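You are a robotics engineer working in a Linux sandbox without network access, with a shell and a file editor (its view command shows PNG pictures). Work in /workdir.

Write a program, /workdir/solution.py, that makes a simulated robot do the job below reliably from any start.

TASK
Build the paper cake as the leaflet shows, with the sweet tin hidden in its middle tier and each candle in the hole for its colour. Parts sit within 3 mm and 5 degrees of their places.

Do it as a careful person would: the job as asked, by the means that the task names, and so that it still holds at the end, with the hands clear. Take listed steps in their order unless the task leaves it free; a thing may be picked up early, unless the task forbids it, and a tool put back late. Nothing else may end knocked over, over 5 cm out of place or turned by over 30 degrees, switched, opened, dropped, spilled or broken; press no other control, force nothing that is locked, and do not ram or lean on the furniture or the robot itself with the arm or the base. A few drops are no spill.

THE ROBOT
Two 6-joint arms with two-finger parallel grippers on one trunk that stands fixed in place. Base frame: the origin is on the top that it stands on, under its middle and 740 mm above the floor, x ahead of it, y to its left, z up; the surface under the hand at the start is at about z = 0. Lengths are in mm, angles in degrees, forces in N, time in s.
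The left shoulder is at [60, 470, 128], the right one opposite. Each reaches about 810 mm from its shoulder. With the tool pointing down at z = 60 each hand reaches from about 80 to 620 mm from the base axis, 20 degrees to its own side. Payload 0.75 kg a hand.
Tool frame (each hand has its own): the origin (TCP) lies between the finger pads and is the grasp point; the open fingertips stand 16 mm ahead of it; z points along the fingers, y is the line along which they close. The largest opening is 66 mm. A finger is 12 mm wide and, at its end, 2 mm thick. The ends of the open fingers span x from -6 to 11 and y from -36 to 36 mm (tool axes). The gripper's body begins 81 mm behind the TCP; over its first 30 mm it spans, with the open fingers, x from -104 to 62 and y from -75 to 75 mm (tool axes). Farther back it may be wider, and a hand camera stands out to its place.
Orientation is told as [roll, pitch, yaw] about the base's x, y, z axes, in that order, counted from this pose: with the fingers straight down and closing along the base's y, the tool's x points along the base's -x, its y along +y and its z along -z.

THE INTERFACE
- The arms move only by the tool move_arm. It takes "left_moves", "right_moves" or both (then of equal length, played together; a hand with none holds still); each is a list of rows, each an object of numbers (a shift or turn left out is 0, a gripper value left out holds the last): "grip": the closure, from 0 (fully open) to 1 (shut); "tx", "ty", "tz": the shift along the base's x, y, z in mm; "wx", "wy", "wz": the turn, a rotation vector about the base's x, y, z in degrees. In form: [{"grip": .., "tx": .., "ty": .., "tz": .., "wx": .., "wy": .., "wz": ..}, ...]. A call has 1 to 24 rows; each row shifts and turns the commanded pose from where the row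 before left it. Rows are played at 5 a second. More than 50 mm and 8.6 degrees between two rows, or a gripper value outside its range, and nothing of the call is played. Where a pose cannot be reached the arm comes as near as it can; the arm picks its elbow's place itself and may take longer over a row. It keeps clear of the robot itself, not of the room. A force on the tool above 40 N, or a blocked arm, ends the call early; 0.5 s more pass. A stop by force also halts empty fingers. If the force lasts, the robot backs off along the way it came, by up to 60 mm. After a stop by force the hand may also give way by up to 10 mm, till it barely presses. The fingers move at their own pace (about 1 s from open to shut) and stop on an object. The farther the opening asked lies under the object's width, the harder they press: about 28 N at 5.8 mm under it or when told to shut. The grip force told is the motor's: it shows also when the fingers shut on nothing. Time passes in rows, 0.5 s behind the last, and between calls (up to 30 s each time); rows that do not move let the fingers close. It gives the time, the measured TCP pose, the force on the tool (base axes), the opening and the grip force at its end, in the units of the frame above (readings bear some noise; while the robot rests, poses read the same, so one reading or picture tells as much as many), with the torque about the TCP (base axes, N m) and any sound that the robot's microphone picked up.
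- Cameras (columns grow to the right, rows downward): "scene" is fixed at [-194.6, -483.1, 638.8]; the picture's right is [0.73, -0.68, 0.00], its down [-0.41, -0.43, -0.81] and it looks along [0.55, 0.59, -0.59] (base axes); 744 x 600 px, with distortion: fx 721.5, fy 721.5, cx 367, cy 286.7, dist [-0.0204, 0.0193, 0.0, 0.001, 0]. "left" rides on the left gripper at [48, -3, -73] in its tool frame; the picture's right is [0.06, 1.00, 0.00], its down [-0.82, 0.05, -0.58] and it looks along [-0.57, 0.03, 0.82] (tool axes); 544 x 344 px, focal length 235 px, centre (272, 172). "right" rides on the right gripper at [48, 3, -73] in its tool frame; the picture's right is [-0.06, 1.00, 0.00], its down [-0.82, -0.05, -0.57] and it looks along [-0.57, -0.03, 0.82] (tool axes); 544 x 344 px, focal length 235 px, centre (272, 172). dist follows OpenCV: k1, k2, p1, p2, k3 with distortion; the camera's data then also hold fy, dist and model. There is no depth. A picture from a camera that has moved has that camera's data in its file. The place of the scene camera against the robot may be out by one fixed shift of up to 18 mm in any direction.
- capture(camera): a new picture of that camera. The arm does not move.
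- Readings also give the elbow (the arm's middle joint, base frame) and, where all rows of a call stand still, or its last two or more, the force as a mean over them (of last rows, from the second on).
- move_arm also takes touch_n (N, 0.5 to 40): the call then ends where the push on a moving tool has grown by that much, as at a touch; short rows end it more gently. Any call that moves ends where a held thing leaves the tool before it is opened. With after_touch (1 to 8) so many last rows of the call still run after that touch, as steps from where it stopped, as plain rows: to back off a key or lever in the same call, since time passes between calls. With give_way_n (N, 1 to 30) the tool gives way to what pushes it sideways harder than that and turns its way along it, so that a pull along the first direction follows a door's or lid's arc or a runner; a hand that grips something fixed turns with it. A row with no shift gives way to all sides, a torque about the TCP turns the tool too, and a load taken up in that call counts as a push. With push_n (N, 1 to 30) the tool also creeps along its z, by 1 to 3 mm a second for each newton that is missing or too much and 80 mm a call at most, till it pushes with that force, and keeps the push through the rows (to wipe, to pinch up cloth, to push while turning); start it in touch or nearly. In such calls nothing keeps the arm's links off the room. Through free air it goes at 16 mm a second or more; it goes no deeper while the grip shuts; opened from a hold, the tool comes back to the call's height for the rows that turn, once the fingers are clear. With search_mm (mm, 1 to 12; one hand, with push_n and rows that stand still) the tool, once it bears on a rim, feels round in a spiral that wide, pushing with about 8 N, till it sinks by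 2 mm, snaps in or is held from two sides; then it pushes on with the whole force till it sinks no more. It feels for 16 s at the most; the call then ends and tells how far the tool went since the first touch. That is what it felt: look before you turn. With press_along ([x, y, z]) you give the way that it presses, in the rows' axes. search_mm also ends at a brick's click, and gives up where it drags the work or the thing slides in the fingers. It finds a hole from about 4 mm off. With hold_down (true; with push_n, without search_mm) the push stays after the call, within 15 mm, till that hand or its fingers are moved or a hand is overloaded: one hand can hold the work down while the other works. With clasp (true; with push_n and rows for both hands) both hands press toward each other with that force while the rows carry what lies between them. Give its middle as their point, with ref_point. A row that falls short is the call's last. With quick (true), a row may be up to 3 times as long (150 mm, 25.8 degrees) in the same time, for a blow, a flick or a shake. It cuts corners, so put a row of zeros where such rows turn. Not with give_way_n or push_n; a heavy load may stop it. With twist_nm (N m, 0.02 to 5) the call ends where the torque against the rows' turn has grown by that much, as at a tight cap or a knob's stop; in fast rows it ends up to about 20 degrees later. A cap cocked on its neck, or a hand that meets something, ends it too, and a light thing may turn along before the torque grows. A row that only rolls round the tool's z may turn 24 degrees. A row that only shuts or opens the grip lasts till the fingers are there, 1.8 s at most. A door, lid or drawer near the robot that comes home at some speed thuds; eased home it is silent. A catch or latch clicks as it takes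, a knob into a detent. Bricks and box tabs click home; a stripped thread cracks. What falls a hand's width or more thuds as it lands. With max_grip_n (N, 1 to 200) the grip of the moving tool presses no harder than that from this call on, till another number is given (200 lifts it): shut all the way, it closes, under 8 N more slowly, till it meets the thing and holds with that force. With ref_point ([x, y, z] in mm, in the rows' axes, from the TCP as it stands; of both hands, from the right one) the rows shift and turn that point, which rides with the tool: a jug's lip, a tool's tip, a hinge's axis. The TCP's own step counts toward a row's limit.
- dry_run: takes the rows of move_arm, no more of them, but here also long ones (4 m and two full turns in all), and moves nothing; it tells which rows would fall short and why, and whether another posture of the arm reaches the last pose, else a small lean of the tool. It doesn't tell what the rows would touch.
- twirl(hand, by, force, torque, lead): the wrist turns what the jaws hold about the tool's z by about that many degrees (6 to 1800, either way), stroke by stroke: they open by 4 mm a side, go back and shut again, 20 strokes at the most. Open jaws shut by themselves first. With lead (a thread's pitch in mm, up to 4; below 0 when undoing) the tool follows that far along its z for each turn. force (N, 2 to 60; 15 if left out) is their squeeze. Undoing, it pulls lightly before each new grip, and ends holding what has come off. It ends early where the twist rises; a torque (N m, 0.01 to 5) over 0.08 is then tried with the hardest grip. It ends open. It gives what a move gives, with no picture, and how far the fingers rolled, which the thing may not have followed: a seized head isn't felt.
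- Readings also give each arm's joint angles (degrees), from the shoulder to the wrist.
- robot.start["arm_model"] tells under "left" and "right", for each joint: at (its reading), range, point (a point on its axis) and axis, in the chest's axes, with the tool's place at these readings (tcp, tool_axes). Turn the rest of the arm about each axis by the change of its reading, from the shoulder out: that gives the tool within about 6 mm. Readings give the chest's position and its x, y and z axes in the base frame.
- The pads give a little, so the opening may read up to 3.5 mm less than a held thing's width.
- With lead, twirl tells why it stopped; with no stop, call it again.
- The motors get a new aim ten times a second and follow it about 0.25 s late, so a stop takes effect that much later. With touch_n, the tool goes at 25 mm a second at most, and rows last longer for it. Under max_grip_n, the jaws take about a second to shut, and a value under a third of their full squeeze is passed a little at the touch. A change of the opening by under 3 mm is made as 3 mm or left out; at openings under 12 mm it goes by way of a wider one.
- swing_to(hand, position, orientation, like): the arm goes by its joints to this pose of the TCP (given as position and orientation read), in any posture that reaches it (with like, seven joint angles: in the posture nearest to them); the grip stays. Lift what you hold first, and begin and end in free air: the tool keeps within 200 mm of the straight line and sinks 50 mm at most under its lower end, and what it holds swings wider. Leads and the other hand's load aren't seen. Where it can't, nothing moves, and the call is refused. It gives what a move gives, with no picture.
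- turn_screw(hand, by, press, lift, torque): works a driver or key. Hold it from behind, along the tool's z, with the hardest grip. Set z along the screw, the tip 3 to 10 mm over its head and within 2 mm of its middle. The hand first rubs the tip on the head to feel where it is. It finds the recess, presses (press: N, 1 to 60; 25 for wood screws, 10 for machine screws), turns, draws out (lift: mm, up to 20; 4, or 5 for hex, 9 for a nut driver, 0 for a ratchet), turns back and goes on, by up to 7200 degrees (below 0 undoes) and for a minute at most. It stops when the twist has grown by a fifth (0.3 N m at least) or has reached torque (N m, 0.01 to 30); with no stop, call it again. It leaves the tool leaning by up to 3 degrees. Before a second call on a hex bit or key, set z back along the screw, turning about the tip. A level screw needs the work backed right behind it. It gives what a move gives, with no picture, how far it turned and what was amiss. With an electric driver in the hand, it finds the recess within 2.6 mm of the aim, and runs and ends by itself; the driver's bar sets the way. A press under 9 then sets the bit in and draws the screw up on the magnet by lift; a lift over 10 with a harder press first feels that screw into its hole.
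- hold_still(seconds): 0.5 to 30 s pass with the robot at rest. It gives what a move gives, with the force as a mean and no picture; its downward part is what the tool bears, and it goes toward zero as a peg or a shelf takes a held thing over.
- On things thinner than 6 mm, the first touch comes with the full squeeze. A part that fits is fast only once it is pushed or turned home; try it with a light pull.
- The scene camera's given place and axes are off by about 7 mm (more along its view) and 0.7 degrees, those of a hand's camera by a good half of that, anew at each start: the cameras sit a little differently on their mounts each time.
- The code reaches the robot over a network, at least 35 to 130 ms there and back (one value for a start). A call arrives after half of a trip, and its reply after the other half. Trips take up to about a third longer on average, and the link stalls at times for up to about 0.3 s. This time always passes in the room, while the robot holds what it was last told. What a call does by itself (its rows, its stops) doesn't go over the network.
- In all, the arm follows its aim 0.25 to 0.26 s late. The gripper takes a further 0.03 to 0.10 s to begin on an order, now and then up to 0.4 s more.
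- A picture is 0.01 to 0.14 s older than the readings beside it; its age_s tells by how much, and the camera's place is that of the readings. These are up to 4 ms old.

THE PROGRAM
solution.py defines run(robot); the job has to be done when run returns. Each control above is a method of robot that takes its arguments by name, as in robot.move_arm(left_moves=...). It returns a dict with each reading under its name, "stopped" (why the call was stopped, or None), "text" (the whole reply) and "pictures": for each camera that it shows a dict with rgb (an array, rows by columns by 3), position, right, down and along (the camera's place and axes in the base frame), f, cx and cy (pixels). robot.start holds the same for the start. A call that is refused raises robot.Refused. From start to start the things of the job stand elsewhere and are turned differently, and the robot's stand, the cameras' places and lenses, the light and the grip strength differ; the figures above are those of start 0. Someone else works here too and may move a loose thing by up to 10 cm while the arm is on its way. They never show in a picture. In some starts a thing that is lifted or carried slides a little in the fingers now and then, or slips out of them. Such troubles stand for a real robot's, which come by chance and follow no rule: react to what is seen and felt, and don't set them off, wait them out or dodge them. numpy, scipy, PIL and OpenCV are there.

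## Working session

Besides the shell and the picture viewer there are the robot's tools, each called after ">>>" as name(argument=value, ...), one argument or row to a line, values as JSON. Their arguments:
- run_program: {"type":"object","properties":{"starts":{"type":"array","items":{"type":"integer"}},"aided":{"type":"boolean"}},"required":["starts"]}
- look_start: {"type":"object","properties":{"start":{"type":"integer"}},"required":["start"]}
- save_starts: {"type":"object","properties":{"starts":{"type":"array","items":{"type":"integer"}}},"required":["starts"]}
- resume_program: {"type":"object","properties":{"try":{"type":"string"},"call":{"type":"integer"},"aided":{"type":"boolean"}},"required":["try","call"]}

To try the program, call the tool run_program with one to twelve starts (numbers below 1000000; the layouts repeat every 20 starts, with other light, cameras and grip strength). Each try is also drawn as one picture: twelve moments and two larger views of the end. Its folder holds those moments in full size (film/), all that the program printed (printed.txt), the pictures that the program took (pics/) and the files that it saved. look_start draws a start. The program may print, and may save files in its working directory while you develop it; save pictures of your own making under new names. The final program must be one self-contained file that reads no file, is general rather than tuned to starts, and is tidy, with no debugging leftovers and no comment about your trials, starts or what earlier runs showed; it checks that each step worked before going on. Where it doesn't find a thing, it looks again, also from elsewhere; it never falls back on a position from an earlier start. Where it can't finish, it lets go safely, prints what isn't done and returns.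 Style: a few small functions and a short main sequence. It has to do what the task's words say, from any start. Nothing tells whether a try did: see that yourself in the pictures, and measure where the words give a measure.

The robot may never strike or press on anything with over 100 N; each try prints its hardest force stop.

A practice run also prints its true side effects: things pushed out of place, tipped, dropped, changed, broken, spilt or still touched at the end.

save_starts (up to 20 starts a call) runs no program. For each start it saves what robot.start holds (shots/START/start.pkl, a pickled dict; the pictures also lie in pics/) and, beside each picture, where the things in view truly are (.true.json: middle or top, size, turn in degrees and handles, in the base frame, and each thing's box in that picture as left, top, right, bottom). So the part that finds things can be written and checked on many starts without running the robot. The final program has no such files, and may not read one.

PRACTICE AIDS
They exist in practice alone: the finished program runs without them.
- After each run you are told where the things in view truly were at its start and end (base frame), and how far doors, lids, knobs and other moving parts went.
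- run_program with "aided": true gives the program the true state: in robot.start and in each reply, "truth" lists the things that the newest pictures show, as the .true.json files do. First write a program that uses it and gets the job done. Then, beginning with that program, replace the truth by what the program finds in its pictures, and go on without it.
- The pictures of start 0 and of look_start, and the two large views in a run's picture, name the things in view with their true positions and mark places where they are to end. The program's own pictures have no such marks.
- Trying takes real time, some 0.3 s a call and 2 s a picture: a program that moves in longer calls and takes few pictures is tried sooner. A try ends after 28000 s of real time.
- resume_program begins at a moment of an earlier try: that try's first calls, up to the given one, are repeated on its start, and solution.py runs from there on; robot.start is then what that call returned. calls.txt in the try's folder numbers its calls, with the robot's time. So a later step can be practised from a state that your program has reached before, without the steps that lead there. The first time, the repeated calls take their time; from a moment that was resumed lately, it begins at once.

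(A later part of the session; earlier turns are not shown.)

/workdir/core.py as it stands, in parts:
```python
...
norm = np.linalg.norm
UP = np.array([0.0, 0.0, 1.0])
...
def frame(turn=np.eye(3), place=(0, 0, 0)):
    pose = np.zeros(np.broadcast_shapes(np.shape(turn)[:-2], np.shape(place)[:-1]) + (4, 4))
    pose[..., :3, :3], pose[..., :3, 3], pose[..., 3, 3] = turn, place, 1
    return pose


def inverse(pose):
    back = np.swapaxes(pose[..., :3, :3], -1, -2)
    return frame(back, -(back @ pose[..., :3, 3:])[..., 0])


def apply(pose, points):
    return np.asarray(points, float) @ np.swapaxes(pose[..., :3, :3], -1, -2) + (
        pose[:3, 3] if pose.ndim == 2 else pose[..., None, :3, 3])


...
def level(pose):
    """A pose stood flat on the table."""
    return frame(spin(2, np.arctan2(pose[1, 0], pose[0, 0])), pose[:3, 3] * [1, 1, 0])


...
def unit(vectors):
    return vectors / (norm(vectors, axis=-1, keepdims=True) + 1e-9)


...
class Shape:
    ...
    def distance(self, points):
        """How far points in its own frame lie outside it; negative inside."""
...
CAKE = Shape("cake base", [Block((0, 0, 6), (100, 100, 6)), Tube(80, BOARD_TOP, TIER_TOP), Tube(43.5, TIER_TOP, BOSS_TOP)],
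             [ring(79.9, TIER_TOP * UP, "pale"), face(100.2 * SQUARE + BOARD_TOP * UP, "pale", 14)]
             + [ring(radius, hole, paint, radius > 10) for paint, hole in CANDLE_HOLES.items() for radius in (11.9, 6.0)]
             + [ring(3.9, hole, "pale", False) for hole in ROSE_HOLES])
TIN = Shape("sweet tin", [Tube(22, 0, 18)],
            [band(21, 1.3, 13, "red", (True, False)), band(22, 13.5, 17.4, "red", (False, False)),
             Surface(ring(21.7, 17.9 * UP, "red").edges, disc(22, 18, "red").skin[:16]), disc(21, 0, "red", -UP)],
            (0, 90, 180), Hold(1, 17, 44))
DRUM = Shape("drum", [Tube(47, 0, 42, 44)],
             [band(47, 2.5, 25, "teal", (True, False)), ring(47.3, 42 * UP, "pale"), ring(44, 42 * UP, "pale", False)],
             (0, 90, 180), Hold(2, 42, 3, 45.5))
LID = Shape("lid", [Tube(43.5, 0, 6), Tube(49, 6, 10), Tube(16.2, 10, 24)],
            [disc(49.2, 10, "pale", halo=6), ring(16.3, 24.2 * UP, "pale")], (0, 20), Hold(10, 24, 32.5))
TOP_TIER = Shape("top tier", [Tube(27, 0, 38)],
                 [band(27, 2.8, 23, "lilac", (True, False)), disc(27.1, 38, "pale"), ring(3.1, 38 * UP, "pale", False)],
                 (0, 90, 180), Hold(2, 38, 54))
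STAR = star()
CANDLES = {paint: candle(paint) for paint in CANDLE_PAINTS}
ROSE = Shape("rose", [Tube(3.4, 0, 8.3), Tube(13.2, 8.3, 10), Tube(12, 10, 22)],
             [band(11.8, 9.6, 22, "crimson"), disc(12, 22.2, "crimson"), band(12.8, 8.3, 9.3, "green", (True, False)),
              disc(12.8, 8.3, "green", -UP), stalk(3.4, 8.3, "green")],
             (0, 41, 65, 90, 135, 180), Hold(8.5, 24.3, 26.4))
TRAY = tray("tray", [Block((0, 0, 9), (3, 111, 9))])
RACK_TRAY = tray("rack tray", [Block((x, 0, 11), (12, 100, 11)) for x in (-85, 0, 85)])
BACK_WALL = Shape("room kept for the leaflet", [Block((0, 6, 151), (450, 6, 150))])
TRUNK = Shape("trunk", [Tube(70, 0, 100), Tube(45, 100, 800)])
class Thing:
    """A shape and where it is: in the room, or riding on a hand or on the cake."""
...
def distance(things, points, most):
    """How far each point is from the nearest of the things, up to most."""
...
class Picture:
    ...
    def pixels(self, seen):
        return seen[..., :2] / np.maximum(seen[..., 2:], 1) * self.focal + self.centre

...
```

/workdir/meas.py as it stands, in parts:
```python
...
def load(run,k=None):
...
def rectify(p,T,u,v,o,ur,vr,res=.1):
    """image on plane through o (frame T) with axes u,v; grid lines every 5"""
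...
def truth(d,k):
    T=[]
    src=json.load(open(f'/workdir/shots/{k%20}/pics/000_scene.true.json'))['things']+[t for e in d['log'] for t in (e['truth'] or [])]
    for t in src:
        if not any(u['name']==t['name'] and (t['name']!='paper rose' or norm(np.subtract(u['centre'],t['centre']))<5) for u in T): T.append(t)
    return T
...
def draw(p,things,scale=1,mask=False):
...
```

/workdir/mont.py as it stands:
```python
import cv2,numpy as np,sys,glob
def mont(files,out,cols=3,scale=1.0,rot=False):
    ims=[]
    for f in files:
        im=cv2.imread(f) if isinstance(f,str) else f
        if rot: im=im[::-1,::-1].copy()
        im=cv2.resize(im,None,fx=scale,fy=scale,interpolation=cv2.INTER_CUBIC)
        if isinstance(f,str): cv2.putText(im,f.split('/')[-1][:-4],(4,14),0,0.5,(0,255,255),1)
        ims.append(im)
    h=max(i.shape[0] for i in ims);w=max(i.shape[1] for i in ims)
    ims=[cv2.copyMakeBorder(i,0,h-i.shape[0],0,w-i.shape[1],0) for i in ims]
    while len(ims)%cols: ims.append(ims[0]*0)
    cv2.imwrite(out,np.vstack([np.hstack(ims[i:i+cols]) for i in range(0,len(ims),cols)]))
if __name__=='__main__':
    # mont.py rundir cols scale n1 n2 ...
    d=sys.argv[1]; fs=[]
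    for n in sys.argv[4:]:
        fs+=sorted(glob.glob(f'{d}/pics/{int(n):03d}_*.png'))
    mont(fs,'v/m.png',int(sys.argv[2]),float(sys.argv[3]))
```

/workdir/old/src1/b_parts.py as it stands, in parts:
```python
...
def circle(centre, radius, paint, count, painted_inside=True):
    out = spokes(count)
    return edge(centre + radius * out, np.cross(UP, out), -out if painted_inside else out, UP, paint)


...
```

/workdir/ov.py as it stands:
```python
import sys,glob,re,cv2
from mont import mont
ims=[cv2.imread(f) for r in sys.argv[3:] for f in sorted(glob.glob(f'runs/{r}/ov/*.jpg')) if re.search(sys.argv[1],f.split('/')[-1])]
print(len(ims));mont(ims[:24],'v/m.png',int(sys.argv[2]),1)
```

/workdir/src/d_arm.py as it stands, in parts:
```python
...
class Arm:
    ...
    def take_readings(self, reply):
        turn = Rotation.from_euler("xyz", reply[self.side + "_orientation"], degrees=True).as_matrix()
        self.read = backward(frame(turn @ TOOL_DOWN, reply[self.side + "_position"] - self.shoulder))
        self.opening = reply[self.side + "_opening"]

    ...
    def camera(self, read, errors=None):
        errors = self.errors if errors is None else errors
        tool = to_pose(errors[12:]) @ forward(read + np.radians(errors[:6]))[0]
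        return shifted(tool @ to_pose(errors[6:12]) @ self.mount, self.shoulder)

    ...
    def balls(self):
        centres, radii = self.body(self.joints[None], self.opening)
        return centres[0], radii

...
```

>>> run_program(
  starts=[0,4],
  aided=true,
)

```text
start 0: the program crashed; ended at 1702 s after 715 calls; force stops 0; side effects: cake candle red is still touched; picture: runs/016_start0/film.png
truly, at the start (base frame, mm): paper cake base middle [400.0, 44.0, 34.0], turned -95.0 degrees; middle tier drum middle [430.0, 247.0, 29.0], turned -95.0 degrees; sweet tin middle [418.0, 389.0, 17.0], turned 56.0 degrees; tier lid middle [296.0, 258.0, 20.0], turned -95.0 degrees; top tier middle [307.0, 374.0, 27.0], turned -95.0 degrees; star topper middle [445.0, -308.0, 45.0], turned -91.0 degrees; red paper candle middle [447.0, -200.0, 46.0], turned -91.0 degrees; orange paper candle middle [361.0, -252.0, 46.0], turned -91.0 degrees; yellow paper candle middle [363.0, -144.0, 46.0], turned -91.0 degrees; green paper candle middle [446.0, -254.0, 46.0], turned -91.0 degrees; blue paper candle middle [360.0, -306.0, 46.0], turned -91.0 degrees; purple paper candle middle [448.0, -146.0, 46.0], turned -91.0 degrees; pink paper candle middle [362.0, -198.0, 46.0], turned -91.0 degrees; paper rose middle [189.0, -86.0, 12.0], turned -24.0 degrees; paper rose middle [251.0, -151.0, 21.0], turned -65.0 degrees; paper rose middle [332.0, -314.0, 20.0], turned -19.0 degrees
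truly, at the end (base frame, mm): paper cake base middle [396.0, 48.0, 34.0], turned -94.0 degrees; middle tier drum middle [396.0, 49.0, 81.0], turned -108.0 degrees; tier lid middle [395.0, 49.0, 107.0], turned -11.0 degrees; top tier middle [395.0, 49.0, 124.0], turned -82.0 degrees; star topper middle [395.0, 48.0, 163.0], turned -95.0 degrees; red paper candle middle [366.0, 114.0, 100.0], turned -141.0 degrees; orange paper candle middle [361.0, -252.0, 46.0], turned -91.0 degrees; yellow paper candle middle [363.0, -144.0, 46.0], turned -91.0 degrees; blue paper candle middle [360.0, -306.0, 46.0], turned -91.0 degrees; purple paper candle middle [448.0, -146.0, 46.0], turned -91.0 degrees; pink paper candle middle [362.0, -198.0, 46.0], turned -91.0 degrees; paper rose middle [189.0, -86.0, 12.0], turned -24.0 degrees; paper rose middle [251.0, -151.0, 21.0], turned -64.0 degrees; paper rose middle [332.0, -314.0, 20.0], turned -19.0 degrees; paper rose middle [181.0, -201.0, 12.0], turned -64.0 degrees; tier tray middle [367.0, 304.0, 8.0], turned -95.0 degrees
the left arm cannot reach that far
the left arm cannot reach that far
the cake base had moved
the cake base had moved
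the left arm cannot reach that far
Not done: the left arm cannot reach that far
Traceback (most recent call last):
  File "/workdir/dev.py", line 79, in run
    try: core.run(robot)
         ~~~~~~~~^^^^^^^
  File "/workdir/core.py", line 1318, in run
    room.park(arm)
    ~~~~~~~~~^^^^^
  File "/workdir/core.py", line 815, in park
    self.travel(arm, parked(arm))
    ~~~~~~~~~~~^^^^^^^^^^^^^^^^^^
  File "/workdir/core.py", line 805, in travel
    raise Trouble(f"no free way for the {arm.side} arm")
core.Trouble: no free way for the left arm

start 4: the program ran to its end; ended at 1582 s after 674 calls; force stops 0; side effects: cake candle orange is still touched; picture: runs/016_start4/film.png
truly, at the start (base frame, mm): paper cake base middle [304.0, 50.0, 34.0], turned 175.0 degrees; middle tier drum middle [433.0, 252.0, 29.0], turned -87.0 degrees; sweet tin middle [411.0, 374.0, 17.0], turned -141.0 degrees; tier lid middle [299.0, 245.0, 20.0], turned -87.0 degrees; top tier middle [330.0, 364.0, 27.0], turned 133.0 degrees; star topper middle [450.0, -296.0, 45.0], turned -90.0 degrees; red paper candle middle [450.0, -188.0, 46.0], turned -90.0 degrees; orange paper candle middle [365.0, -242.0, 46.0], turned -90.0 degrees; yellow paper candle middle [365.0, -134.0, 46.0], turned -90.0 degrees; green paper candle middle [450.0, -242.0, 46.0], turned -90.0 degrees; blue paper candle middle [365.0, -296.0, 46.0], turned -90.0 degrees; purple paper candle middle [450.0, -134.0, 46.0], turned -90.0 degrees; pink paper candle middle [365.0, -188.0, 46.0], turned -90.0 degrees; paper rose middle [298.0, -351.0, 13.0], turned -176.0 degrees; paper rose middle [191.0, -193.0, 12.0], turned -178.0 degrees; paper rose middle [193.0, -132.0, 12.0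], turned -101.0 degrees
truly, at the end (base frame, mm): paper cake base middle [304.0, 50.0, 34.0], turned 175.0 degrees; middle tier drum middle [304.0, 51.0, 81.0], turned 95.0 degrees; tier lid middle [303.0, 51.0, 107.0], turned -140.0 degrees; top tier middle [303.0, 51.0, 124.0], turned -12.0 degrees; star topper middle [303.0, 51.0, 163.0], turned 169.0 degrees; red paper candle middle [364.0, 78.0, 83.0], turned -121.0 degrees; orange paper candle middle [310.0, -401.0, 253.0], turned 124.0 degrees; yellow paper candle middle [365.0, -134.0, 46.0], turned -90.0 degrees; green paper candle middle [450.0, -242.0, 46.0], turned -90.0 degrees; blue paper candle middle [365.0, -296.0, 46.0], turned -90.0 degrees; purple paper candle middle [450.0, -134.0, 46.0], turned -90.0 degrees; pink paper candle middle [365.0, -188.0, 46.0], turned -90.0 degrees; paper rose middle [298.0, -351.0, 13.0], turned -176.0 degrees; paper rose middle [191.0, -193.0, 12.0], turned -178.0 degrees; paper rose middle [193.0, -132.0, 12.0], turned -101.0 degrees; paper rose middle [339.0, -280.0, 20.0], turned 22.0 degrees
the cake base is nowhere to be seen
no way to bring the orange candle to its place
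no way to bring the orange candle to its place
no way to bring the orange candle to its place
no way to bring the orange candle to its place
no way to bring the orange candle to its place
no way to bring the orange candle to its place
no way to bring the orange candle to its place
Not done: the orange candle is not in its place
```

```bash
cd /workdir && cat > nt.sh <<'E'
#!/bin/bash
# nt.sh RUN from to [excl regex]
awk -v a=$2 -v b=$3 '{n=substr($1,2)+0; if(n>=a&&n<=b)print}' runs/$1/notes.txt | grep -vE "${4:-zzzz}" | sed 's/  */ /g; s/-0\. /0 /g; s/\([0-9]\)\. /\1 /g; s/\([0-9]\)\.\]/\1]/g' | cut -c1-170
E
chmod +x nt.sh; ./nt.sh 016_start0 0 720 "stock|miss|lower |confirm|cake base s|in place" 
```

```text
[138 #43] examine sweet tin c0.55 s0.82 t0.4 mid[410.5 393.3 17 ] moved[0.1 0.1 0.9]
[138 #43] plan sweet tin left lean24 z22 to[395 48 68] t0 [ 3.7 1 -9999 0.4 0.2 1.1]
[151 #44] gripped sweet tin 42.5 [0.4 -2.2 0.2 -9.3 0.4 -1.4] 
[158 #46] held sweet tin s0.33 n22 d[ 0.6 -7.6 -0.1 10.3 0.8 2.5] tip[ 3.59 4.11 -6.04] #45:[-0.1 0.2 -0.1] #46:[ 0.4 -0.8 0.8] True 
[162 #48] held sweet tin s0.42 n26 d[-0.3 7.2 0 -0.9 -0.8 0.6] tip[0.72 2.28 0.69] #47:[-0.1 0.2 -0.1] #48:[0.2 0.1 0.2] False 
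[164 #48] settled [0 -0.1 3.9] 7.3
[166 #48] lowered [0.6 -0.4 -0.5] 7.3
[179 #51] examine sweet tin c0.45 s0.73 t0.1 mid[394.1 45.5 75.6] moved[-0.6 -0.3 -0.6]
[186 #54] examine drum c0.42 s0.87 t0.1 mid[423.7 250.9 29.3] moved[0.4 0.2 0.1]
[186 #54] plan drum left lean-1 z32 to[395 47 60] t0 [ 2.4 1 -9999 0.1 0.1 0.2]
[195 #55] gripped drum 2.3 [0.1 0 0.5 -0.3 -0.8 0.4] 
[200 #57] held drum s0.73 n110 d[-0.1 0.2 -0.3 3.7 0 -0.4] tip[ 3.86 -1.43 0.56] #56:[ 0 0.7 -0.1] #57:[ 0.1 -0.2 0.4] False 
[204 #59] held drum s0.63 n104 d[ 0.2 0 0 -0.2 0.1 0.2] tip[-0.17 0.06 -0.35] #58:[0 0.4 0 ] #59:[-0.1 -0.2 -0.1] False 
[205 #59] settled [-0.2 -0.2 11.8] 0.2
[207 #59] lowered [-0.1 -0.2 -0.4] 0.2
[220 #62] examine drum c0.43 s0.86 t0.1 mid[394.5 46.8 80.9] moved[ 0 -0.1 0.5]
[229 #65] examine lid c3.03 s0.90 t0.2 mid[290.1 261.1 20.3] moved[0.4 0.4 0.7]
[229 #65] plan lid left lean0 z28 to[395 47 96] t0 [ 3.2 1 -9999 0.1 0.1 1 ]
[239 #66] gripped lid 34.7 [-0.3 0.3 -0.2 0 -0.4 0.1] 
[245 #68] held lid s0.41 n50 d[-2.4 -1.5 0 0.2 -1.4 0.2] tip[-0.1 -0.58 -0.19] #67:[-0.7 -0.9 0.9] #68:[-1.3 -2.1 0 ] False 
[249 #70] held lid s0.31 n38 d[-0.8 -1.2 0 -0.9 -0.9 0.8] tip[-0.31 -1.59 -0.82] #69:[-0.9 -1.1 1.3] #70:[-1.5 -2.5 -0.2] False 
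[255 #70] settled [0.6 0.3 10.4] 2.0
[259 #70] lowered [1.2 0.2 -0.4] 2.3
[261 #70] TROUBLE the left arm cannot reach that far
[271 #73] examine lid c1.79 s0.87 t0.2 mid[394.9 46.2 106.9] moved[ 0.9 1.8 -0.9]
[279 #76] examine top tier c1.01 s0.79 t0.4 mid[300 378 27.7] moved[0.8 0.5 0.5]
[279 #76] plan top tier left lean-2 z23 to[395 46 105] t0 [ 2.4 1 -9999 0.1 0.1 0.1]
[287 #77] gripped top tier 52.6 [-0.3 0 0.1 1 0.7 0.4] 
[293 #79] held top tier s0.66 n93 d[ 0.2 0.6 0 -0.5 0.4 -0.8] tip[-0.18 0.34 0.74] #78:[0 0.3 0.1] #79:[-0.4 -0.3 0.6] False 
[297 #81] held top tier s0.69 n97 d[-0.3 -0.1 0 -0.1 -0.1 0.1] tip[ 0.03 0.17 -0.15] #80:[ 0.1 -0.2 0.5] #81:[-0.3 -0.2 0.4] False 
[300 #81] settled [-0.1 0.2 17 ] 0.6
[305 #81] lowered [-0.5 0 0.4] 0.5
[319 #84] examine top tier c1.17 s0.87 t0.1 mid[393.8 48.2 124 ] moved[ 0.7 0.4 -1.8]
[328 #87] examine star c0.61 s0.64 t0.1 mid[ 442.4 -303.6 45.2] moved[ 0.1 -0.1 0.4]
[328 #87] plan star right lean-31 z44 to[394 48 125] t0 [ 2.7 1 -9999 0.2 0.2 0.3]
[339 #88] gripped star 7.4 [-0.4 0.1 0.6 -1.8 0.3 1.4] 
[345 #90] held star s0.36 n44 d[ 0.3 -0.5 -0.6 2.4 0.3 -1.5] tip[0.39 0.87 2.47] #89:[-0.3 0.2 0.3] #90:[0.2 0.2 0.4] False 
[349 #92] held star s0.33 n44 d[-1.1 -0.3 -0.4 0.2 -0.1 0.6] tip[ 0.73 0.18 -0.45] #91:[-0.7 0.2 0.8] #92:[-0.2 0.8 0.1] False 
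[355 #92] settled [0 -0.1 20.7] 2.0
[359 #92] lowered [0.6 -0.7 1.3] 1.9
[372 #95] examine star c0.49 s0.53 t0.1 mid[392.8 47.1 163.4] moved[ 0.7 -0.5 -0.1]
[380 #98] examine red candle c0.69 s0.80 t0.1 mid[ 443.4 -195.7 46.2] moved[-0.4 0.1 0.2]
[380 #98] plan red candle right lean3 z43 to[231 -37 0] t0 [4.8 5 1 0.1 0.1 0.1]
[396 #99] gripped red candle 10.9 [0.5 0 0.7 -1.7 0 2.8] 
[402 #101] held red candle s0.24 n20 d[-0.4 -2.3 0 1.7 -0.6 -2.8] tip[-0.13 -0.3 2.76] #100:[-0.1 0.4 0.4] #101:[-0.8 -0.1 -1.8] False 
[406 #103] held red candle s0.18 n17 d[-0.4 -3.4 0 2.4 1 -2.5] tip[0.03 1.36 2.49] #102:[-0.2 0.1 0.7] #103:[-0.5 0.8 -0.8] False 
[407 #103] settled [0.5 0.1 3.6] 3.3
[408 #103] lowered [1.1 1 3.3] 3.5
[421 #106] examine red candle c0.36 s0.53 t0.1 mid[229.6 -37.3 41.7] moved[-0.6 -0.7 0.6]
[421 #106] plan red candle left lean-25 z37 to[366 108 46] t0 [ 2.5 1 -9999 0.2 0.2 0.1]
[432 #107] gripped red candle 10.9 [-0.1 0 -0.1 0.6 1.1 2.2] 
[439 #109] held red candle s0.50 n37 d[-0.7 0.9 -0.3 -0.1 0.7 -0.4] tip[-0.94 -0.79 0.4 ] #108:[-0.5 0.2 -0.3] #109:[ 0.6 -1.1 0.7] False 
[443 #111] held red candle s0.33 n32 d[-1 0.3 -0.4 -0.5 0.5 -0.1] tip[-1.21 -0.19 -0.14] #110:[-0.2 0.1 0 ] #111:[ 0.1 -0.3 -0.1] False 
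[445 #111] settled [-0.2 -0.2 17.2] 0.7
[446 #111] lowered [1.3 -3 15.4] 1.3
[451 #113] held red candle s0.34 n34 d[-1.4 4.5 -0.6 1.3 1.5 -1.1] tip[-0.67 -4.39 1.84] #112:[-0.7 -0.1 0.4] #113:[-0.1 -1.8 0.2] False 
[457 #113] settled [0.3 -0.2 17.4] 5.3
[458 #113] lowered [1.8 -2.2 16.5] 6.1
[460 #113] TROUBLE the left arm cannot reach that far
[461 #113] plan red candle left lean-19 z35 to[153 40 0] t0 [4.6 5 1 0 0.2 0 ]
[468 #115] held red candle s0.52 n55 d[ 0.5 11.3 0.2 -4.3 -1.3 1 ] tip[-3.48 0 -1.05] #114:[ 0.5 -0.6 -0.1] #115:[0 0 0] True 
[472 #117] held red candle s0.51 n54 d[ 0.7 0.5 0.1 0 -0.3 0.3] tip[-0.72 -0.51 -0.34] #116:[-0.7 -1.1 -1.4] #117:[0 0 0] False 
[475 #117] settled [-0.6 0.3 2.1] 0.9
[479 #117] lowered [-1 -1 -0.6] 1.1
[492 #120] examine red candle c0.30 s0.60 t0.6 mid[151.8 37.7 37.3] moved[-0.6 -1.8 -0.2]
[492 #120] plan red candle left lean-25 z39 to[366 106 46] t0 [ 2.5 1 -9999 0.2 0.2 0.1]
[507 #121] gripped red candle 10.9 [0.2 0.5 0.2 0.9 0.8 1 ] 
[513 #123] held red candle s0.62 n40 d[-0.9 -0.1 -0.3 0 1 -1.3] tip[-1.79 0.34 1.23] #122:[0.2 0.3 0 ] #123:[-1.2 0.1 -1.2] False 
[517 #125] held red candle s0.40 n37 d[-1.9 1 -0.8 2.1 0.2 -2.3] tip[-1.22 -1.81 3.06] #124:[-0.5 0.1 -0.3] #125:[ 0.2 0 -0.2] False 
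[522 #125] settled [-0.2 -0.1 17 ] 2.5
[523 #125] lowered [1.1 -2.2 16.1] 2.7
[528 #127] held red candle s0.38 n36 d[-1.2 -1.2 -0.4 1.3 0.8 -1 ] tip[-1.6 -0.37 1.31] #126:[-1 -0.2 -1.5] #127:[ 0.2 -0.3 0.1] False 
[534 #127] settled [0.1 0.5 17.5] 0.6
[535 #127] lowered [1.4 -2.3 16.7] 1.4
[540 #129] held red candle s0.47 n34 d[ 0.2 -1.7 0 0.8 -0.5 -0.6] tip[0.49 0.65 0.79] #128:[-1.6 0 -1.9] #129:[ 0.3 -0.8 0.1] False 
[544 #129] settled [-0.2 -0.7 17.7] 0.9
[545 #129] lowered [1.1 -3.1 17 ] 0.8
[554 #132] TROUBLE the cake base had moved
[554 #132] plan red candle left lean-27 z32 to[211 127 0] t0 [4.6 5 1 0 0.2 0 ]
[560 #134] held red candle s0.27 n25 d[-0.2 3.5 -0.1 2.6 -0.1 -1.2] tip[-0.81 3.68 2.62] #133:[-0.2 -0.1 0.6] #134:[0 0 0] False 
[564 #136] held red candle s0.21 n20 d[-0.2 0.8 -0.1 0 0.1 0.8] tip[-0.01 0.72 -0.61] #135:[-0.9 -0.5 -1 ] #136:[0 0 0] False 
[569 #136] settled [0.7 -0.1 2.7] 0.8
[571 #136] lowered [1.4 -1.6 -0.4] 0.4
[585 #139] examine red candle c0.33 s0.58 t0.4 mid[209 122 37.6] moved[-3 -3.2 0.5]
[585 #139] plan red candle left lean-24 z40 to[366 108 46] t0 [ 2.5 1 -9999 0.2 0.2 0.1]
[593 #140] gripped red candle 10.9 [-0.3 0.4 0 0.9 0.9 0.9] 
[599 #142] held red candle s0.39 n31 d[-0.6 0.6 -0.3 0.6 0.1 -3.3] tip[-0.6 0.35 3.3 ] #141:[-1 0.1 0.1] #142:[0 -0.5 1.2] False 
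[603 #144] held red candle s0.30 n26 d[ 2.5 -2.6 1.1 -0.5 -0.8 -0.9] tip[2.06 2.88 0.63] #143:[-0.4 0.5 0.9] #144:[-0.3 -0.6 0.2] False 
[607 #144] settled [0.1 -0.1 17 ] 3.8
[608 #144] lowered [1.6 -2.3 16.3] 3.6
[617 #147] TROUBLE the cake base had moved
[617 #147] plan red candle left lean-26 z36 to[366 108 46] t0 [ 2.2 1 -9999 0 0.2 0 ]
[625 #149] held red candle s0.38 n30 d[ 0.1 2 0.1 -0.6 -0.7 1.1] tip[ 1.2 -0.83 -1.2 ] #148:[-0.3 0.2 0 ] #149:[ 0.5 -0.8 0.7] False 
[629 #151] held red candle s0.34 n31 d[ 0.5 -1 0.2 0.2 -0.2 -1.8] tip[0.02 1.37 1.7 ] #150:[-0.5 0.1 0.7] #151:[ 0.3 -0.2 0 ] False 
[635 #151] settled [0.3 0 16.9] 1.1
[636 #151] lowered [1.5 -2.3 16 ] 1.0
[641 #153] held red candle s0.30 n27 d[ 0.3 1.4 0.2 1.4 0 1.6] tip[ 1.4 -2.46 -0.76] #152:[-2 -0.1 1.4] #153:[-0.1 -3.6 0.1] False 
[647 #153] settled [-0.2 1.1 16.7] 1.8
[648 #153] lowered [0.8 -0.1 15 ] 2.4
[653 #155] held red candle s0.39 n35 d[-0.5 2.9 -0.2 0.6 -0.4 2.4] tip[ 1.36 -3.07 -1.81] #154:[-0.8 -0.2 0.7] #155:[ 1.5 -3.6 -0.6] False 
[659 #155] settled [0.2 -1.4 18.4] 3.8
[661 #155] lowered [1.6 -3.6 12.8] 4.7
[666 #157] held red candle s0.38 n33 d[-0.8 0.6 -0.4 1 -0.5 -0.7] tip[ 0.44 -1 0.98] #156:[0.1 0.1 0.1] #157:[ 2.4 -3.5 -0.6] False 
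[670 #157] settled [0.3 0.3 16.9] 1.5
[672 #157] lowered [1.5 -1.8 12.9] 2.2
[677 #159] held red candle s0.40 n34 d[-0.7 2.5 0 1.2 2.1 -0.5] tip[-1.17 -3.32 1.22] #158:[ 0.1 0.3 -0.2] #159:[0 0 0] False 
[679 #159] settled [-0.9 -0.3 16.7] 3.1
[681 #159] lowered [0.4 -1.3 12.2] 3.7
[686 #161] held red candle s0.32 n27 d[ 0.6 -0.3 0.2 0.5 0.3 -0.2] tip[ 0.19 -0.17 0.34] #160:[ 0.4 0.2 -0.4] #161:[0 0 0] False 
[692 #161] settled [0.4 -0.8 17.1] 1.0
[693 #161] lowered [0.6 -1.5 14.3] 1.2
[698 #163] held red candle s0.38 n32 d[-1.4 2.3 -0.4 0.5 0.7 -0.4] tip[-0.65 -2.31 0.91] #162:[ 0.5 0.3 -0.5] #163:[0 0 0] False 
[700 #163] settled [-0.4 1.1 15.8] 3.2
[701 #163] lowered [1.2 -1.3 15.2] 4.0
[706 #165] held red candle s0.29 n30 d[-2.2 -0.7 -0.5 1.3 1.2 -2.1] tip[-2.2 -1.31 2.35] #164:[ 0.5 0.3 -0.6] #165:[0 0 0] False 
[712 #165] settled [-0.3 -0.2 16.8] 2.1
[713 #165] lowered [1.3 -2.5 15.9] 2.3
[715 #165] TROUBLE the left arm cannot reach that far
[715 #165] TROUBLE Not done: the left arm cannot reach that far
[715 #165] cpu 60.4
```

```bash
cd /workdir && python3 ov.py "held" 8 016_start0
```

```text
68
```

```bash
cd /workdir && python3 ov.py "^0(158|162|245|249|349|402|406|443|451|517|528|603)_held" 6 016_start0; ./nt.sh 016_start0 138 166; ./nt.sh 016_start0 443 458
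```

```text
24
[138 #43] examine sweet tin c0.55 s0.82 t0.4 mid[410.5 393.3 17 ] moved[0.1 0.1 0.9]
[138 #43] in place? sweet tin [-345.8 -12.3 -60 ] 0.4 0.0
[138 #43] plan sweet tin left lean24 z22 to[395 48 68] t0 [ 3.7 1 -9999 0.4 0.2 1.1]
[142 #44] confirm sweet tin s0.88 n28 d[ 0.7 0.2 0 0.3 0.3 0 ] tip[ 0.24 0.38 -0.03]
[143 #44] miss [-0.7 0.1 -1.1]
[144 #44] miss [0.1 -0.3 1.2]
[145 #44] lower 14.3 1.3 [1.8 -0.1 -13 ]
[146 #44] lower 1.3 2.5 [0.3 0 -0.1]
[147 #44] lower 1.2 3.9 [0.4 -0.1 0.2]
[148 #44] lower 1.4 5.1 [0.4 -0.1 -0.1]
[149 #44] lower 5.3 5.3 [3.1 -0.8 0 ]
[151 #44] gripped sweet tin 42.5 [0.4 -2.2 0.2 -9.3 0.4 -1.4] 
[158 #46] cake cake base s0.72 n271 d[ 0 0 0 -0.1 0 0 ] tip[-0.09 0 0 ]
[158 #46] held sweet tin s0.33 n22 d[ 0.6 -7.6 -0.1 10.3 0.8 2.5] tip[ 3.59 4.11 -6.04] #45:[-0.1 0.2 -0.1] #46:[ 0.4 -0.8 0.8] True 
[162 #48] cake cake base s0.77 n306 d[ 0 0 0 0.1 -0.4 0 ] tip[ 0.11 -0.44 -0.01]
[162 #48] held sweet tin s0.42 n26 d[-0.3 7.2 0 -0.9 -0.8 0.6] tip[0.72 2.28 0.69] #47:[-0.1 0.2 -0.1] #48:[0.2 0.1 0.2] False 
[162 #48] miss [1.4 2.4 -0.2]
[163 #48] miss [-0.6 -0.6 1.5]
[164 #48] miss [0 -0.1 0.9]
[164 #48] settled [0 -0.1 3.9] 7.3
[165 #48] lower 4.9 1.9 [0.6 -0.3 -3 ]
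[166 #48] lower 1.9 2.3 [0 0 -1.4]
[166 #48] lowered [0.6 -0.4 -0.5] 7.3
[443 #111] cake cake base s0.74 n370 d[ 0 0 -0.3 0.1 -0.7 0 ] tip[ 0.14 -0.74 0 ]
[443 #111] held red candle s0.33 n32 d[-1 0.3 -0.4 -0.5 0.5 -0.1] tip[-1.21 -0.19 -0.14] #110:[-0.2 0.1 0 ] #111:[ 0.1 -0.3 -0.1] False 
[443 #111] miss [-0.3 -0.2 2.4]
[444 #111] miss [-0.6 0.1 -0.8]
[445 #111] miss [-0.2 -0.2 0.2]
[445 #111] settled [-0.2 -0.2 17.2] 0.7
[446 #111] lower 7 5.2 [1.5 -2.8 -1.8]
[446 #111] lowered [1.3 -3 15.4] 1.3
[451 #113] cake cake base s0.61 n302 d[ 0 0 -0.1 -0.4 -1.1 0 ] tip[-0.39 -1.13 0 ]
[451 #113] held red candle s0.34 n34 d[-1.4 4.5 -0.6 1.3 1.5 -1.1] tip[-0.67 -4.39 1.84] #112:[-0.7 -0.1 0.4] #113:[-0.1 -1.8 0.2] False 
[451 #113] miss [0.6 -2.9 2.4]
[452 #113] miss [0.1 -1.9 0.8]
[453 #113] miss [0.5 -0.7 0.7]
[454 #113] miss [0.7 0.6 1.1]
[455 #113] miss [0.7 0.4 0.7]
[456 #113] miss [-0.1 0.4 0.4]
[457 #113] settled [0.3 -0.2 17.4] 5.3
[458 #113] lower 7 6.2 [1.5 -2.1 -0.8]
[458 #113] lowered [1.8 -2.2 16.5] 6.1
```

View /workdir/v/m.png

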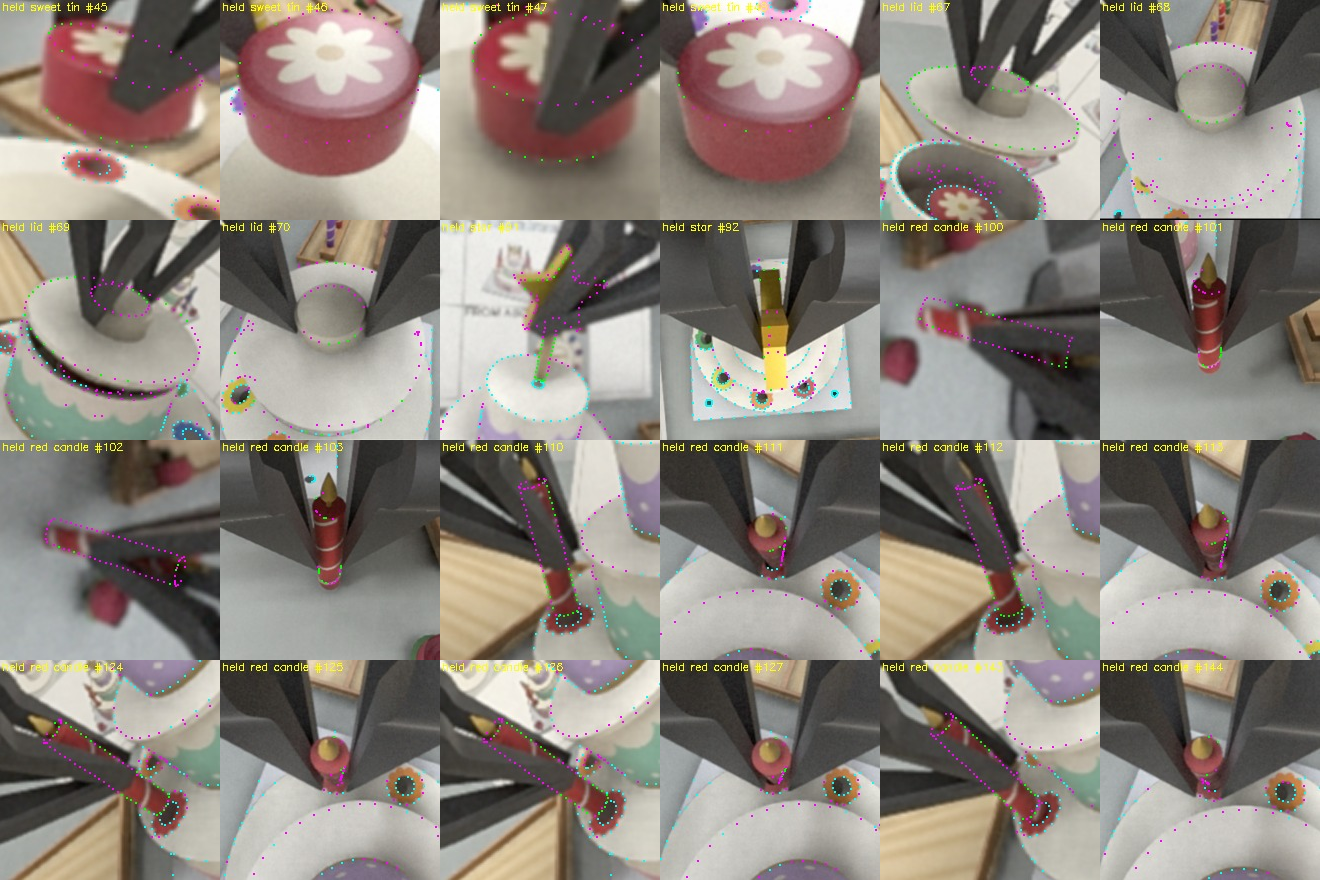

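```bash
cd /workdir && ./nt.sh 016_start4 330 680 "stock|miss|confirm|in place" | head -70; ./nt.sh 016_start0 0 137 | head -20; python3 - <<'E'
from meas import *
d,A,P=load('runs/016_start0')
print([t for t in truth(d,0) if 'red' in t['name'] or 'star' in t['name'] or 'lid' in t['name']])
ims=[]
for n in (104,105,106,118,119,120):
    p=P[n];c=[t for t in P[n+1].e['things'] if t[0]=='red candle'][0] if n in(106,120) else None
    T=[t for t in P[107 if n<110 else 121].e['things'] if t[0]=='red candle'][0][1];T=level(T)
    v=unit((T[:3,3]-p.camera[:3,3])*[1,1,0]);print(n,norm(T[:3,3]-p.camera[:3,3]),p.camera[2,3])
    ims.append(rectify(p,frame(place=T[:3,3]),np.cross(v,UP),UP,[0,0,0],(-12,12),(-12,40),.12))
mont(ims,'v/m.png',6,1)
E
```

```text
[335 #87] lower 32.8 0.8 [-0.9 0.7 -32 ]
[336 #87] lower 0.8 0 [-0.8 -0.2 -1.9]
[337 #87] lower 2.9 0.6 [-0.3 0.2 -2.3]
[339 #87] gripped star 7.4 [-0.3 -0.1 -0.4 -0.3 1.8 0.5] 
[345 #89] cake cake base s0.67 n309 d[0 0 0 -0.5 -0.7 0 ] tip[-0.54 -0.72 0 ]
[345 #89] held star s0.41 n57 d[ 1.8 -0.5 1.5 0.8 0.1 -1.3] tip[ 0.35 -1.17 1.03] #88:[ 0.1 -0.2 -0.2] #89:[-0.9 -0.6 0.7] False 
[349 #91] cake cake base s0.67 n298 d[ 0 0 0 0.5 -0.5 0 ] tip[ 0.5 -0.5 0.01]
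[349 #91] held star s0.37 n57 d[-0.2 1.7 0 0.5 -1.1 0 ] tip[-0.24 -2.02 -0.14] #90:[ 0.2 -0.7 -1 ] #91:[-0.3 -1.6 0.7] False 
[352 #91] settled [-0.1 0 22.4] 2.0
[353 #91] lower 7 2.9 [0.2 0.6 -4.1]
[354 #91] lower 4.1 6.8 [0 0.1 -0.2]
[354 #91] lowered [0.2 0.7 18 ] 1.1
[359 #93] cake cake base s0.44 n186 d[0 0 -0.1 1.3 -1.9 0 ] tip[ 1.26 -1.91 0 ]
[359 #93] held star s0.43 n66 d[ 0.2 0.4 0.4 0.8 -1.9 0.6] tip[ 1.09 -1.75 -0.8 ] #92:[ 0.4 -2.3 -2.7] #93:[ 0.8 -3.2 0.1] False 
[360 #93] settled [-0.6 0.3 21.3] 0.5
[361 #93] lower 7 2.4 [0.2 0.1 -4.6]
[362 #93] lower 4.6 4.0 [-0.1 -0.2 -3 ]
[362 #93] lowered [-0.5 0.1 13.7] 0.3
[374 #96] examine star c0.45 s0.51 t3.6 mid[297.6 46.7 163.4] moved[ -1.7 2.6 -12.5]
[374 #96] plan star left lean-1 z52 to[301 45 125] t0 [ 2.5 1 -9999 0.1 0.1 0.3]
[382 #97] lower 31.6 0.1 [0.3 -0.3 -31.5]
[383 #97] lower 4.1 0.6 [-0.1 0.7 -3.5]
[385 #97] gripped star 7.7 [0 0 -0.1 -0.9 0.4 -0.8] 
[393 #99] cake cake base s0.60 n316 d[ 0 0 0.2 -1.3 3.9 0 ] tip[-1.28 3.88 0 ]
[393 #99] held star s0.40 n54 d[-0.5 0.2 -0.3 1.6 -0.8 -0.4] tip[1.86 0.2 0.48] #98:[0.7 0.4 0.8] #99:[1.2 0.5 1.4] False 
[397 #101] cake cake base s0.60 n292 d[ 0 0 -0.2 0.3 -0.6 0 ] tip[ 0.29 -0.56 0 ]
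[397 #101] held star s0.42 n63 d[-1.9 -0.4 -0.1 0 -0.5 1 ] tip[-0.44 -1.1 -0.99] #100:[ 0.4 -0.1 -0.2] #101:[1.4 1 0.7] False 
[403 #101] settled [0.4 -0.5 23.2] 2.0
[404 #101] lower 7 1.8 [0 0 -5.2]
[405 #101] lower 5.2 6.6 [0.2 -0.2 -0.4]
[405 #101] lowered [0.6 -0.7 17.5] 2.6
[410 #103] cake cake base s0.32 n157 d[0 0 -0.5 1.1 -0.1 0 ] tip[ 1.06 -0.08 0 ]
[410 #103] held star s0.36 n55 d[ 0.1 0 0.4 0.6 0 -0.3] tip[0.65 0.03 0.31] #102:[-1.2 -0.9 -2.7] #103:[2 1 1.1] False 
[416 #103] settled [-0.1 -0.1 22.2] 0.3
[417 #103] lower 7 0 [-0.9 -0.1 -9.4]
[418 #103] lower 7 0 [0.1 0.5 -8.5]
[419 #103] lower 5.3 2.4 [0 -0.4 -2.9]
[420 #103] lower 2.4 4.5 [0.3 -0.5 -0.4]
[420 #103] lowered [-0.7 -0.6 1.1] 0.2
[433 #106] examine star c0.37 s0.42 t2.3 mid[298.3 48.5 163.4] moved[-1.3 0 -0.3]
[433 #106] plan star left lean-0 z55 to[301 49 125] t0 [ 2.5 1 -9999 0.1 0.1 0.3]
[442 #107] lower 36.3 0 [0.4 0.2 -41.8]
[444 #107] gripped star 7.7 [-0.2 0 -0.7 1 0.6 1.3] 
[451 #109] cake cake base s0.70 n365 d[ 0 0 0.6 -1.5 0.1 0 ] tip[-1.45 0.12 0 ]
[451 #109] held star s0.41 n54 d[-1.6 -0.6 -0.4 1 0.9 -2 ] tip[ 0.15 -2.53 2.08] #108:[ 0.4 -0.6 0.2] #109:[ 1.2 -0.8 1.7] False 
[455 #111] cake cake base s0.68 n332 d[0 0 -0.1 0.2 -0.2 0 ] tip[ 0.24 -0.2 0 ]
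[455 #111] held star s0.37 n55 d[ 0.2 0.1 0 0.1 0 0.2] tip[ 0.24 0.17 -0.2 ] #110:[ 0.7 -0.4 -0.6] #111:[ 1.1 -0.7 0.3] False 
[460 #111] settled [-0.3 0.1 21.1] 0.1
[461 #111] lower 7 0 [0.1 -0.8 -7.2]
[462 #111] lower 7 1.2 [0.1 -0.1 -5.8]
[463 #111] lower 5.8 0 [0.2 0.1 -7.1]
[464 #111] lower 2.0 1.8 [0 0 -0.2]
[465 #111] lower 1.8 3.5 [0.2 -0.3 -0.1]
[466 #111] lower 1.7 5.1 [-0.1 0.1 -0.1]
[466 #111] lowered [0.1 -0.8 0.6] 0.7
[479 #114] examine star c0.51 s0.54 t0.4 mid[299.1 50.2 163.1] moved[ 0.1 1.3 -0.2]
[489 #117] examine red candle c0.54 s0.79 t0.3 mid[ 448 -188.7 46.2] moved[ 0.9 -1.5 0.1]
[489 #117] plan red candle right lean28 z49 to[128 56 0] t0 [5 2 1 0.2 0.2 0.1]
[500 #118] lower 33.8 1.2 [-1.2 -0.6 -32.6]
[501 #118] lower 1.2 1.6 [0.4 0 -0.7]
[502 #118] lower 4.5 0.2 [-0.2 -0.2 -4.3]
[504 #118] gripped red candle 10.9 [0.1 -0.2 -0.6 -0.7 0.4 0.8] 
[510 #120] held red candle s0.47 n52 d[ 0.1 -0.6 -0.1 -0.5 0 -0.2] tip[-0.71 0.53 0.44] #119:[ 0.3 0.3 -0.7] #120:[0 0 0] False 
[514 #122] held red candle s0.44 n48 d[-0.2 0.1 0.1 0.1 -0.1 -0.1] tip[ 0.1 -0.13 0.02] #121:[-0.7 0.8 -1.1] #122:[0 0 0] False 
[514 #122] settled [-0.4 0.5 4 ] 0.2
[515 #122] lower 5.0 0.8 [0.2 -0.6 -4.2]
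[516 #122] lower 0.8 1.6 [0 0.1 0 ]
[517 #122] lower 0.8 2.4 [0 0.2 0 ]
[518 #122] lower 0.8 3.1 [-0.1 0.2 -0.1]
[518 #122] lowered [-0.3 0.4 -0.3] 0.4
[130 #40] stock drum c0.32 s0.85 t0.1 mid[423.4 250.8 29.3] moved[0 0 0]
[130 #40] stock top tier c0.98 s0.78 t0.5 mid[299.3 377.5 27.2] moved[0 0 0]
[130 #40] stock lid c2.69 s0.91 t0.5 mid[289.7 260.7 19.6] moved[0 0 0]
[130 #40] stock sweet tin c0.55 s0.82 t1.0 mid[410.4 393.1 16 ] moved[0 0 0]
[130 #40] stock star c0.62 s0.58 t0.4 mid[ 442.3 -303.4 44.8] moved[0 0 0]
[130 #40] stock rose c0.62 s0.58 t5.1 mid[ 177.7 -199.7 10.8] moved[0 0 0]
[130 #40] stock rose c0.60 s0.55 t178.8 mid[ 329.5 -310.6 21.9] moved[0 0 0]
[130 #40] stock rose c0.64 s0.46 t5.4 mid[185.8 -84.5 10.9] moved[0 0 0]
[130 #40] stock rose c0.60 s0.49 t60.9 mid[ 248.2 -148.6 19.9] moved[0 0 0]
[130 #40] stock red candle c0.44 s0.66 t0.3 mid[ 443.7 -195.8 46 ] moved[0 0 0]
[130 #40] stock orange candle c0.49 s0.60 t0.2 mid[ 358.2 -248.4 46 ] moved[0 0 0]
[130 #40] stock yellow candle c0.41 s0.71 t0.2 mid[ 359.3 -140.6 46.2] moved[0 0 0]
[130 #40] stock green candle c0.48 s0.62 t0.3 mid[ 443 -249.5 45.7] moved[0 0 0]
[130 #40] stock blue candle c0.32 s0.52 t0.3 mid[ 357.2 -302.5 45.8] moved[0 0 0]
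[130 #40] stock purple candle c0.18 s0.56 t0.5 mid[ 444.7 -141.7 45.6] moved[0 0 0]
[130 #40] stock pink candle c0.29 s0.55 t0.7 mid[ 358.5 -194.6 54.2] moved[0 0 0]
[130 #40] stock tray c1.79 s0.76 t1.1 mid[359 303.7 9.1] moved[0 0 0]
[130 #40] stock tray c1.93 s0.74 t1.0 mid[ 354.5 -221.2 8.3] moved[0 0 0]
[{'name': 'tier lid', 'centre': [296.0, 258.0, 20.0], 'size': [98.0, 98.0, 24.0], 'yaw': -95.0, 'tilt': 0, 'foot_top_z': [8.0, 33.0], 'box': [228, 267, 294, 309]}, {'name': 'star topper', 'centre': [445.0, -308.0, 45.0], 'size': [46.0, 8.0, 74.0], 'yaw': -91.0, 'tilt': 0, 'foot_top_z': [8.0, 82.0], 'box': [656, 405, 690, 447]}, {'name': 'red paper candle', 'centre': [447.0, -200.0, 46.0], 'size': [12.0, 12.0, 76.0], 'yaw': -91.0, 'tilt': 0, 'foot_top_z': [8.0, 84.0], 'box': [580, 357, 598, 398]}]
104 204.7703723658519 162.5619251438761
105 173.62289440309314 155.3566728470011
106 169.506134778149 130.6389819455838
118 208.07115540495215 164.10415515345812
119 201.58902183521047 155.640489392775
120 169.84566412219343 167.62498770650814
```

View /workdir/v/m.png

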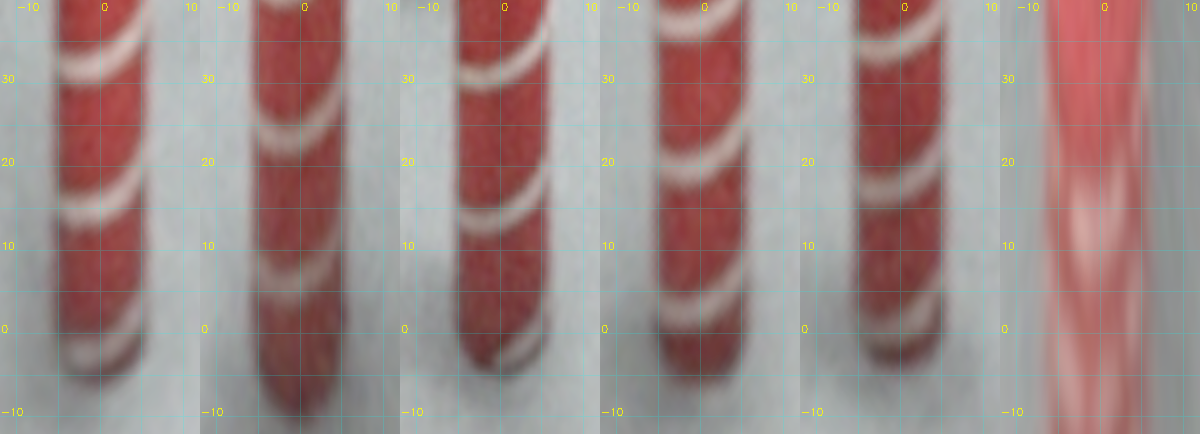

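```bash
cd /workdir && cat >> meas.py <<'E'
SH={s.name:s for s in [CAKE,TIN,DRUM,LID,TOP_TIER,STAR,ROSE,TRAY,RACK_TRAY,BACK_WALL,TRUNK,*CANDLES.values()]}
def things_at(p): return [Thing(SH[n],T) for n,T,c in p.e['things']]
E
python3 - <<'E'
from meas import *
d,A,P=load('runs/016_start0')
p=P[44];th=things_at(p);a=A['left']
im=draw(p,th,2,True)
o=d['raw'][148][2];a.take_readings(o);T=a.pose;print(T,o['left_contact_force'],o['left_torque'],o['left_joint angles'],o['left_opening'])
c,r=a.balls()
for t in th:
    g=distance([t],c,80)-r;print(t.shape.name,g.min().round(1),g.argmin(),c[g.argmin()]) if g.min()<25 else 0
for x,y in (p.pixels(apply(inverse(p.camera),c[[0,1,16,17]]))+.5)*2: cv2.circle(im,(int(im.shape[1]-x),int(im.shape[0]-y)),4,(0,0,255),-1)
cv2.imwrite('v/m.png',im)
E
```

```text
[[ -0.9   -0.11   0.43 411.09]
 [ -0.1    0.99   0.04 392.54]
 [ -0.43  -0.01  -0.9   34.84]
 [  0.     0.     0.     1.  ]] [-2.8, 1.9, 12.9] [0.43, 0.28, 0.12] [18.1, 1.2, 0.0, 133.6, -24.1, 21.1, 46.2] 54.2
sweet tin 4.2 3 [406.84 421.99  25.26]
tray 8.5 1 [411.1  421.21  20.05]
```

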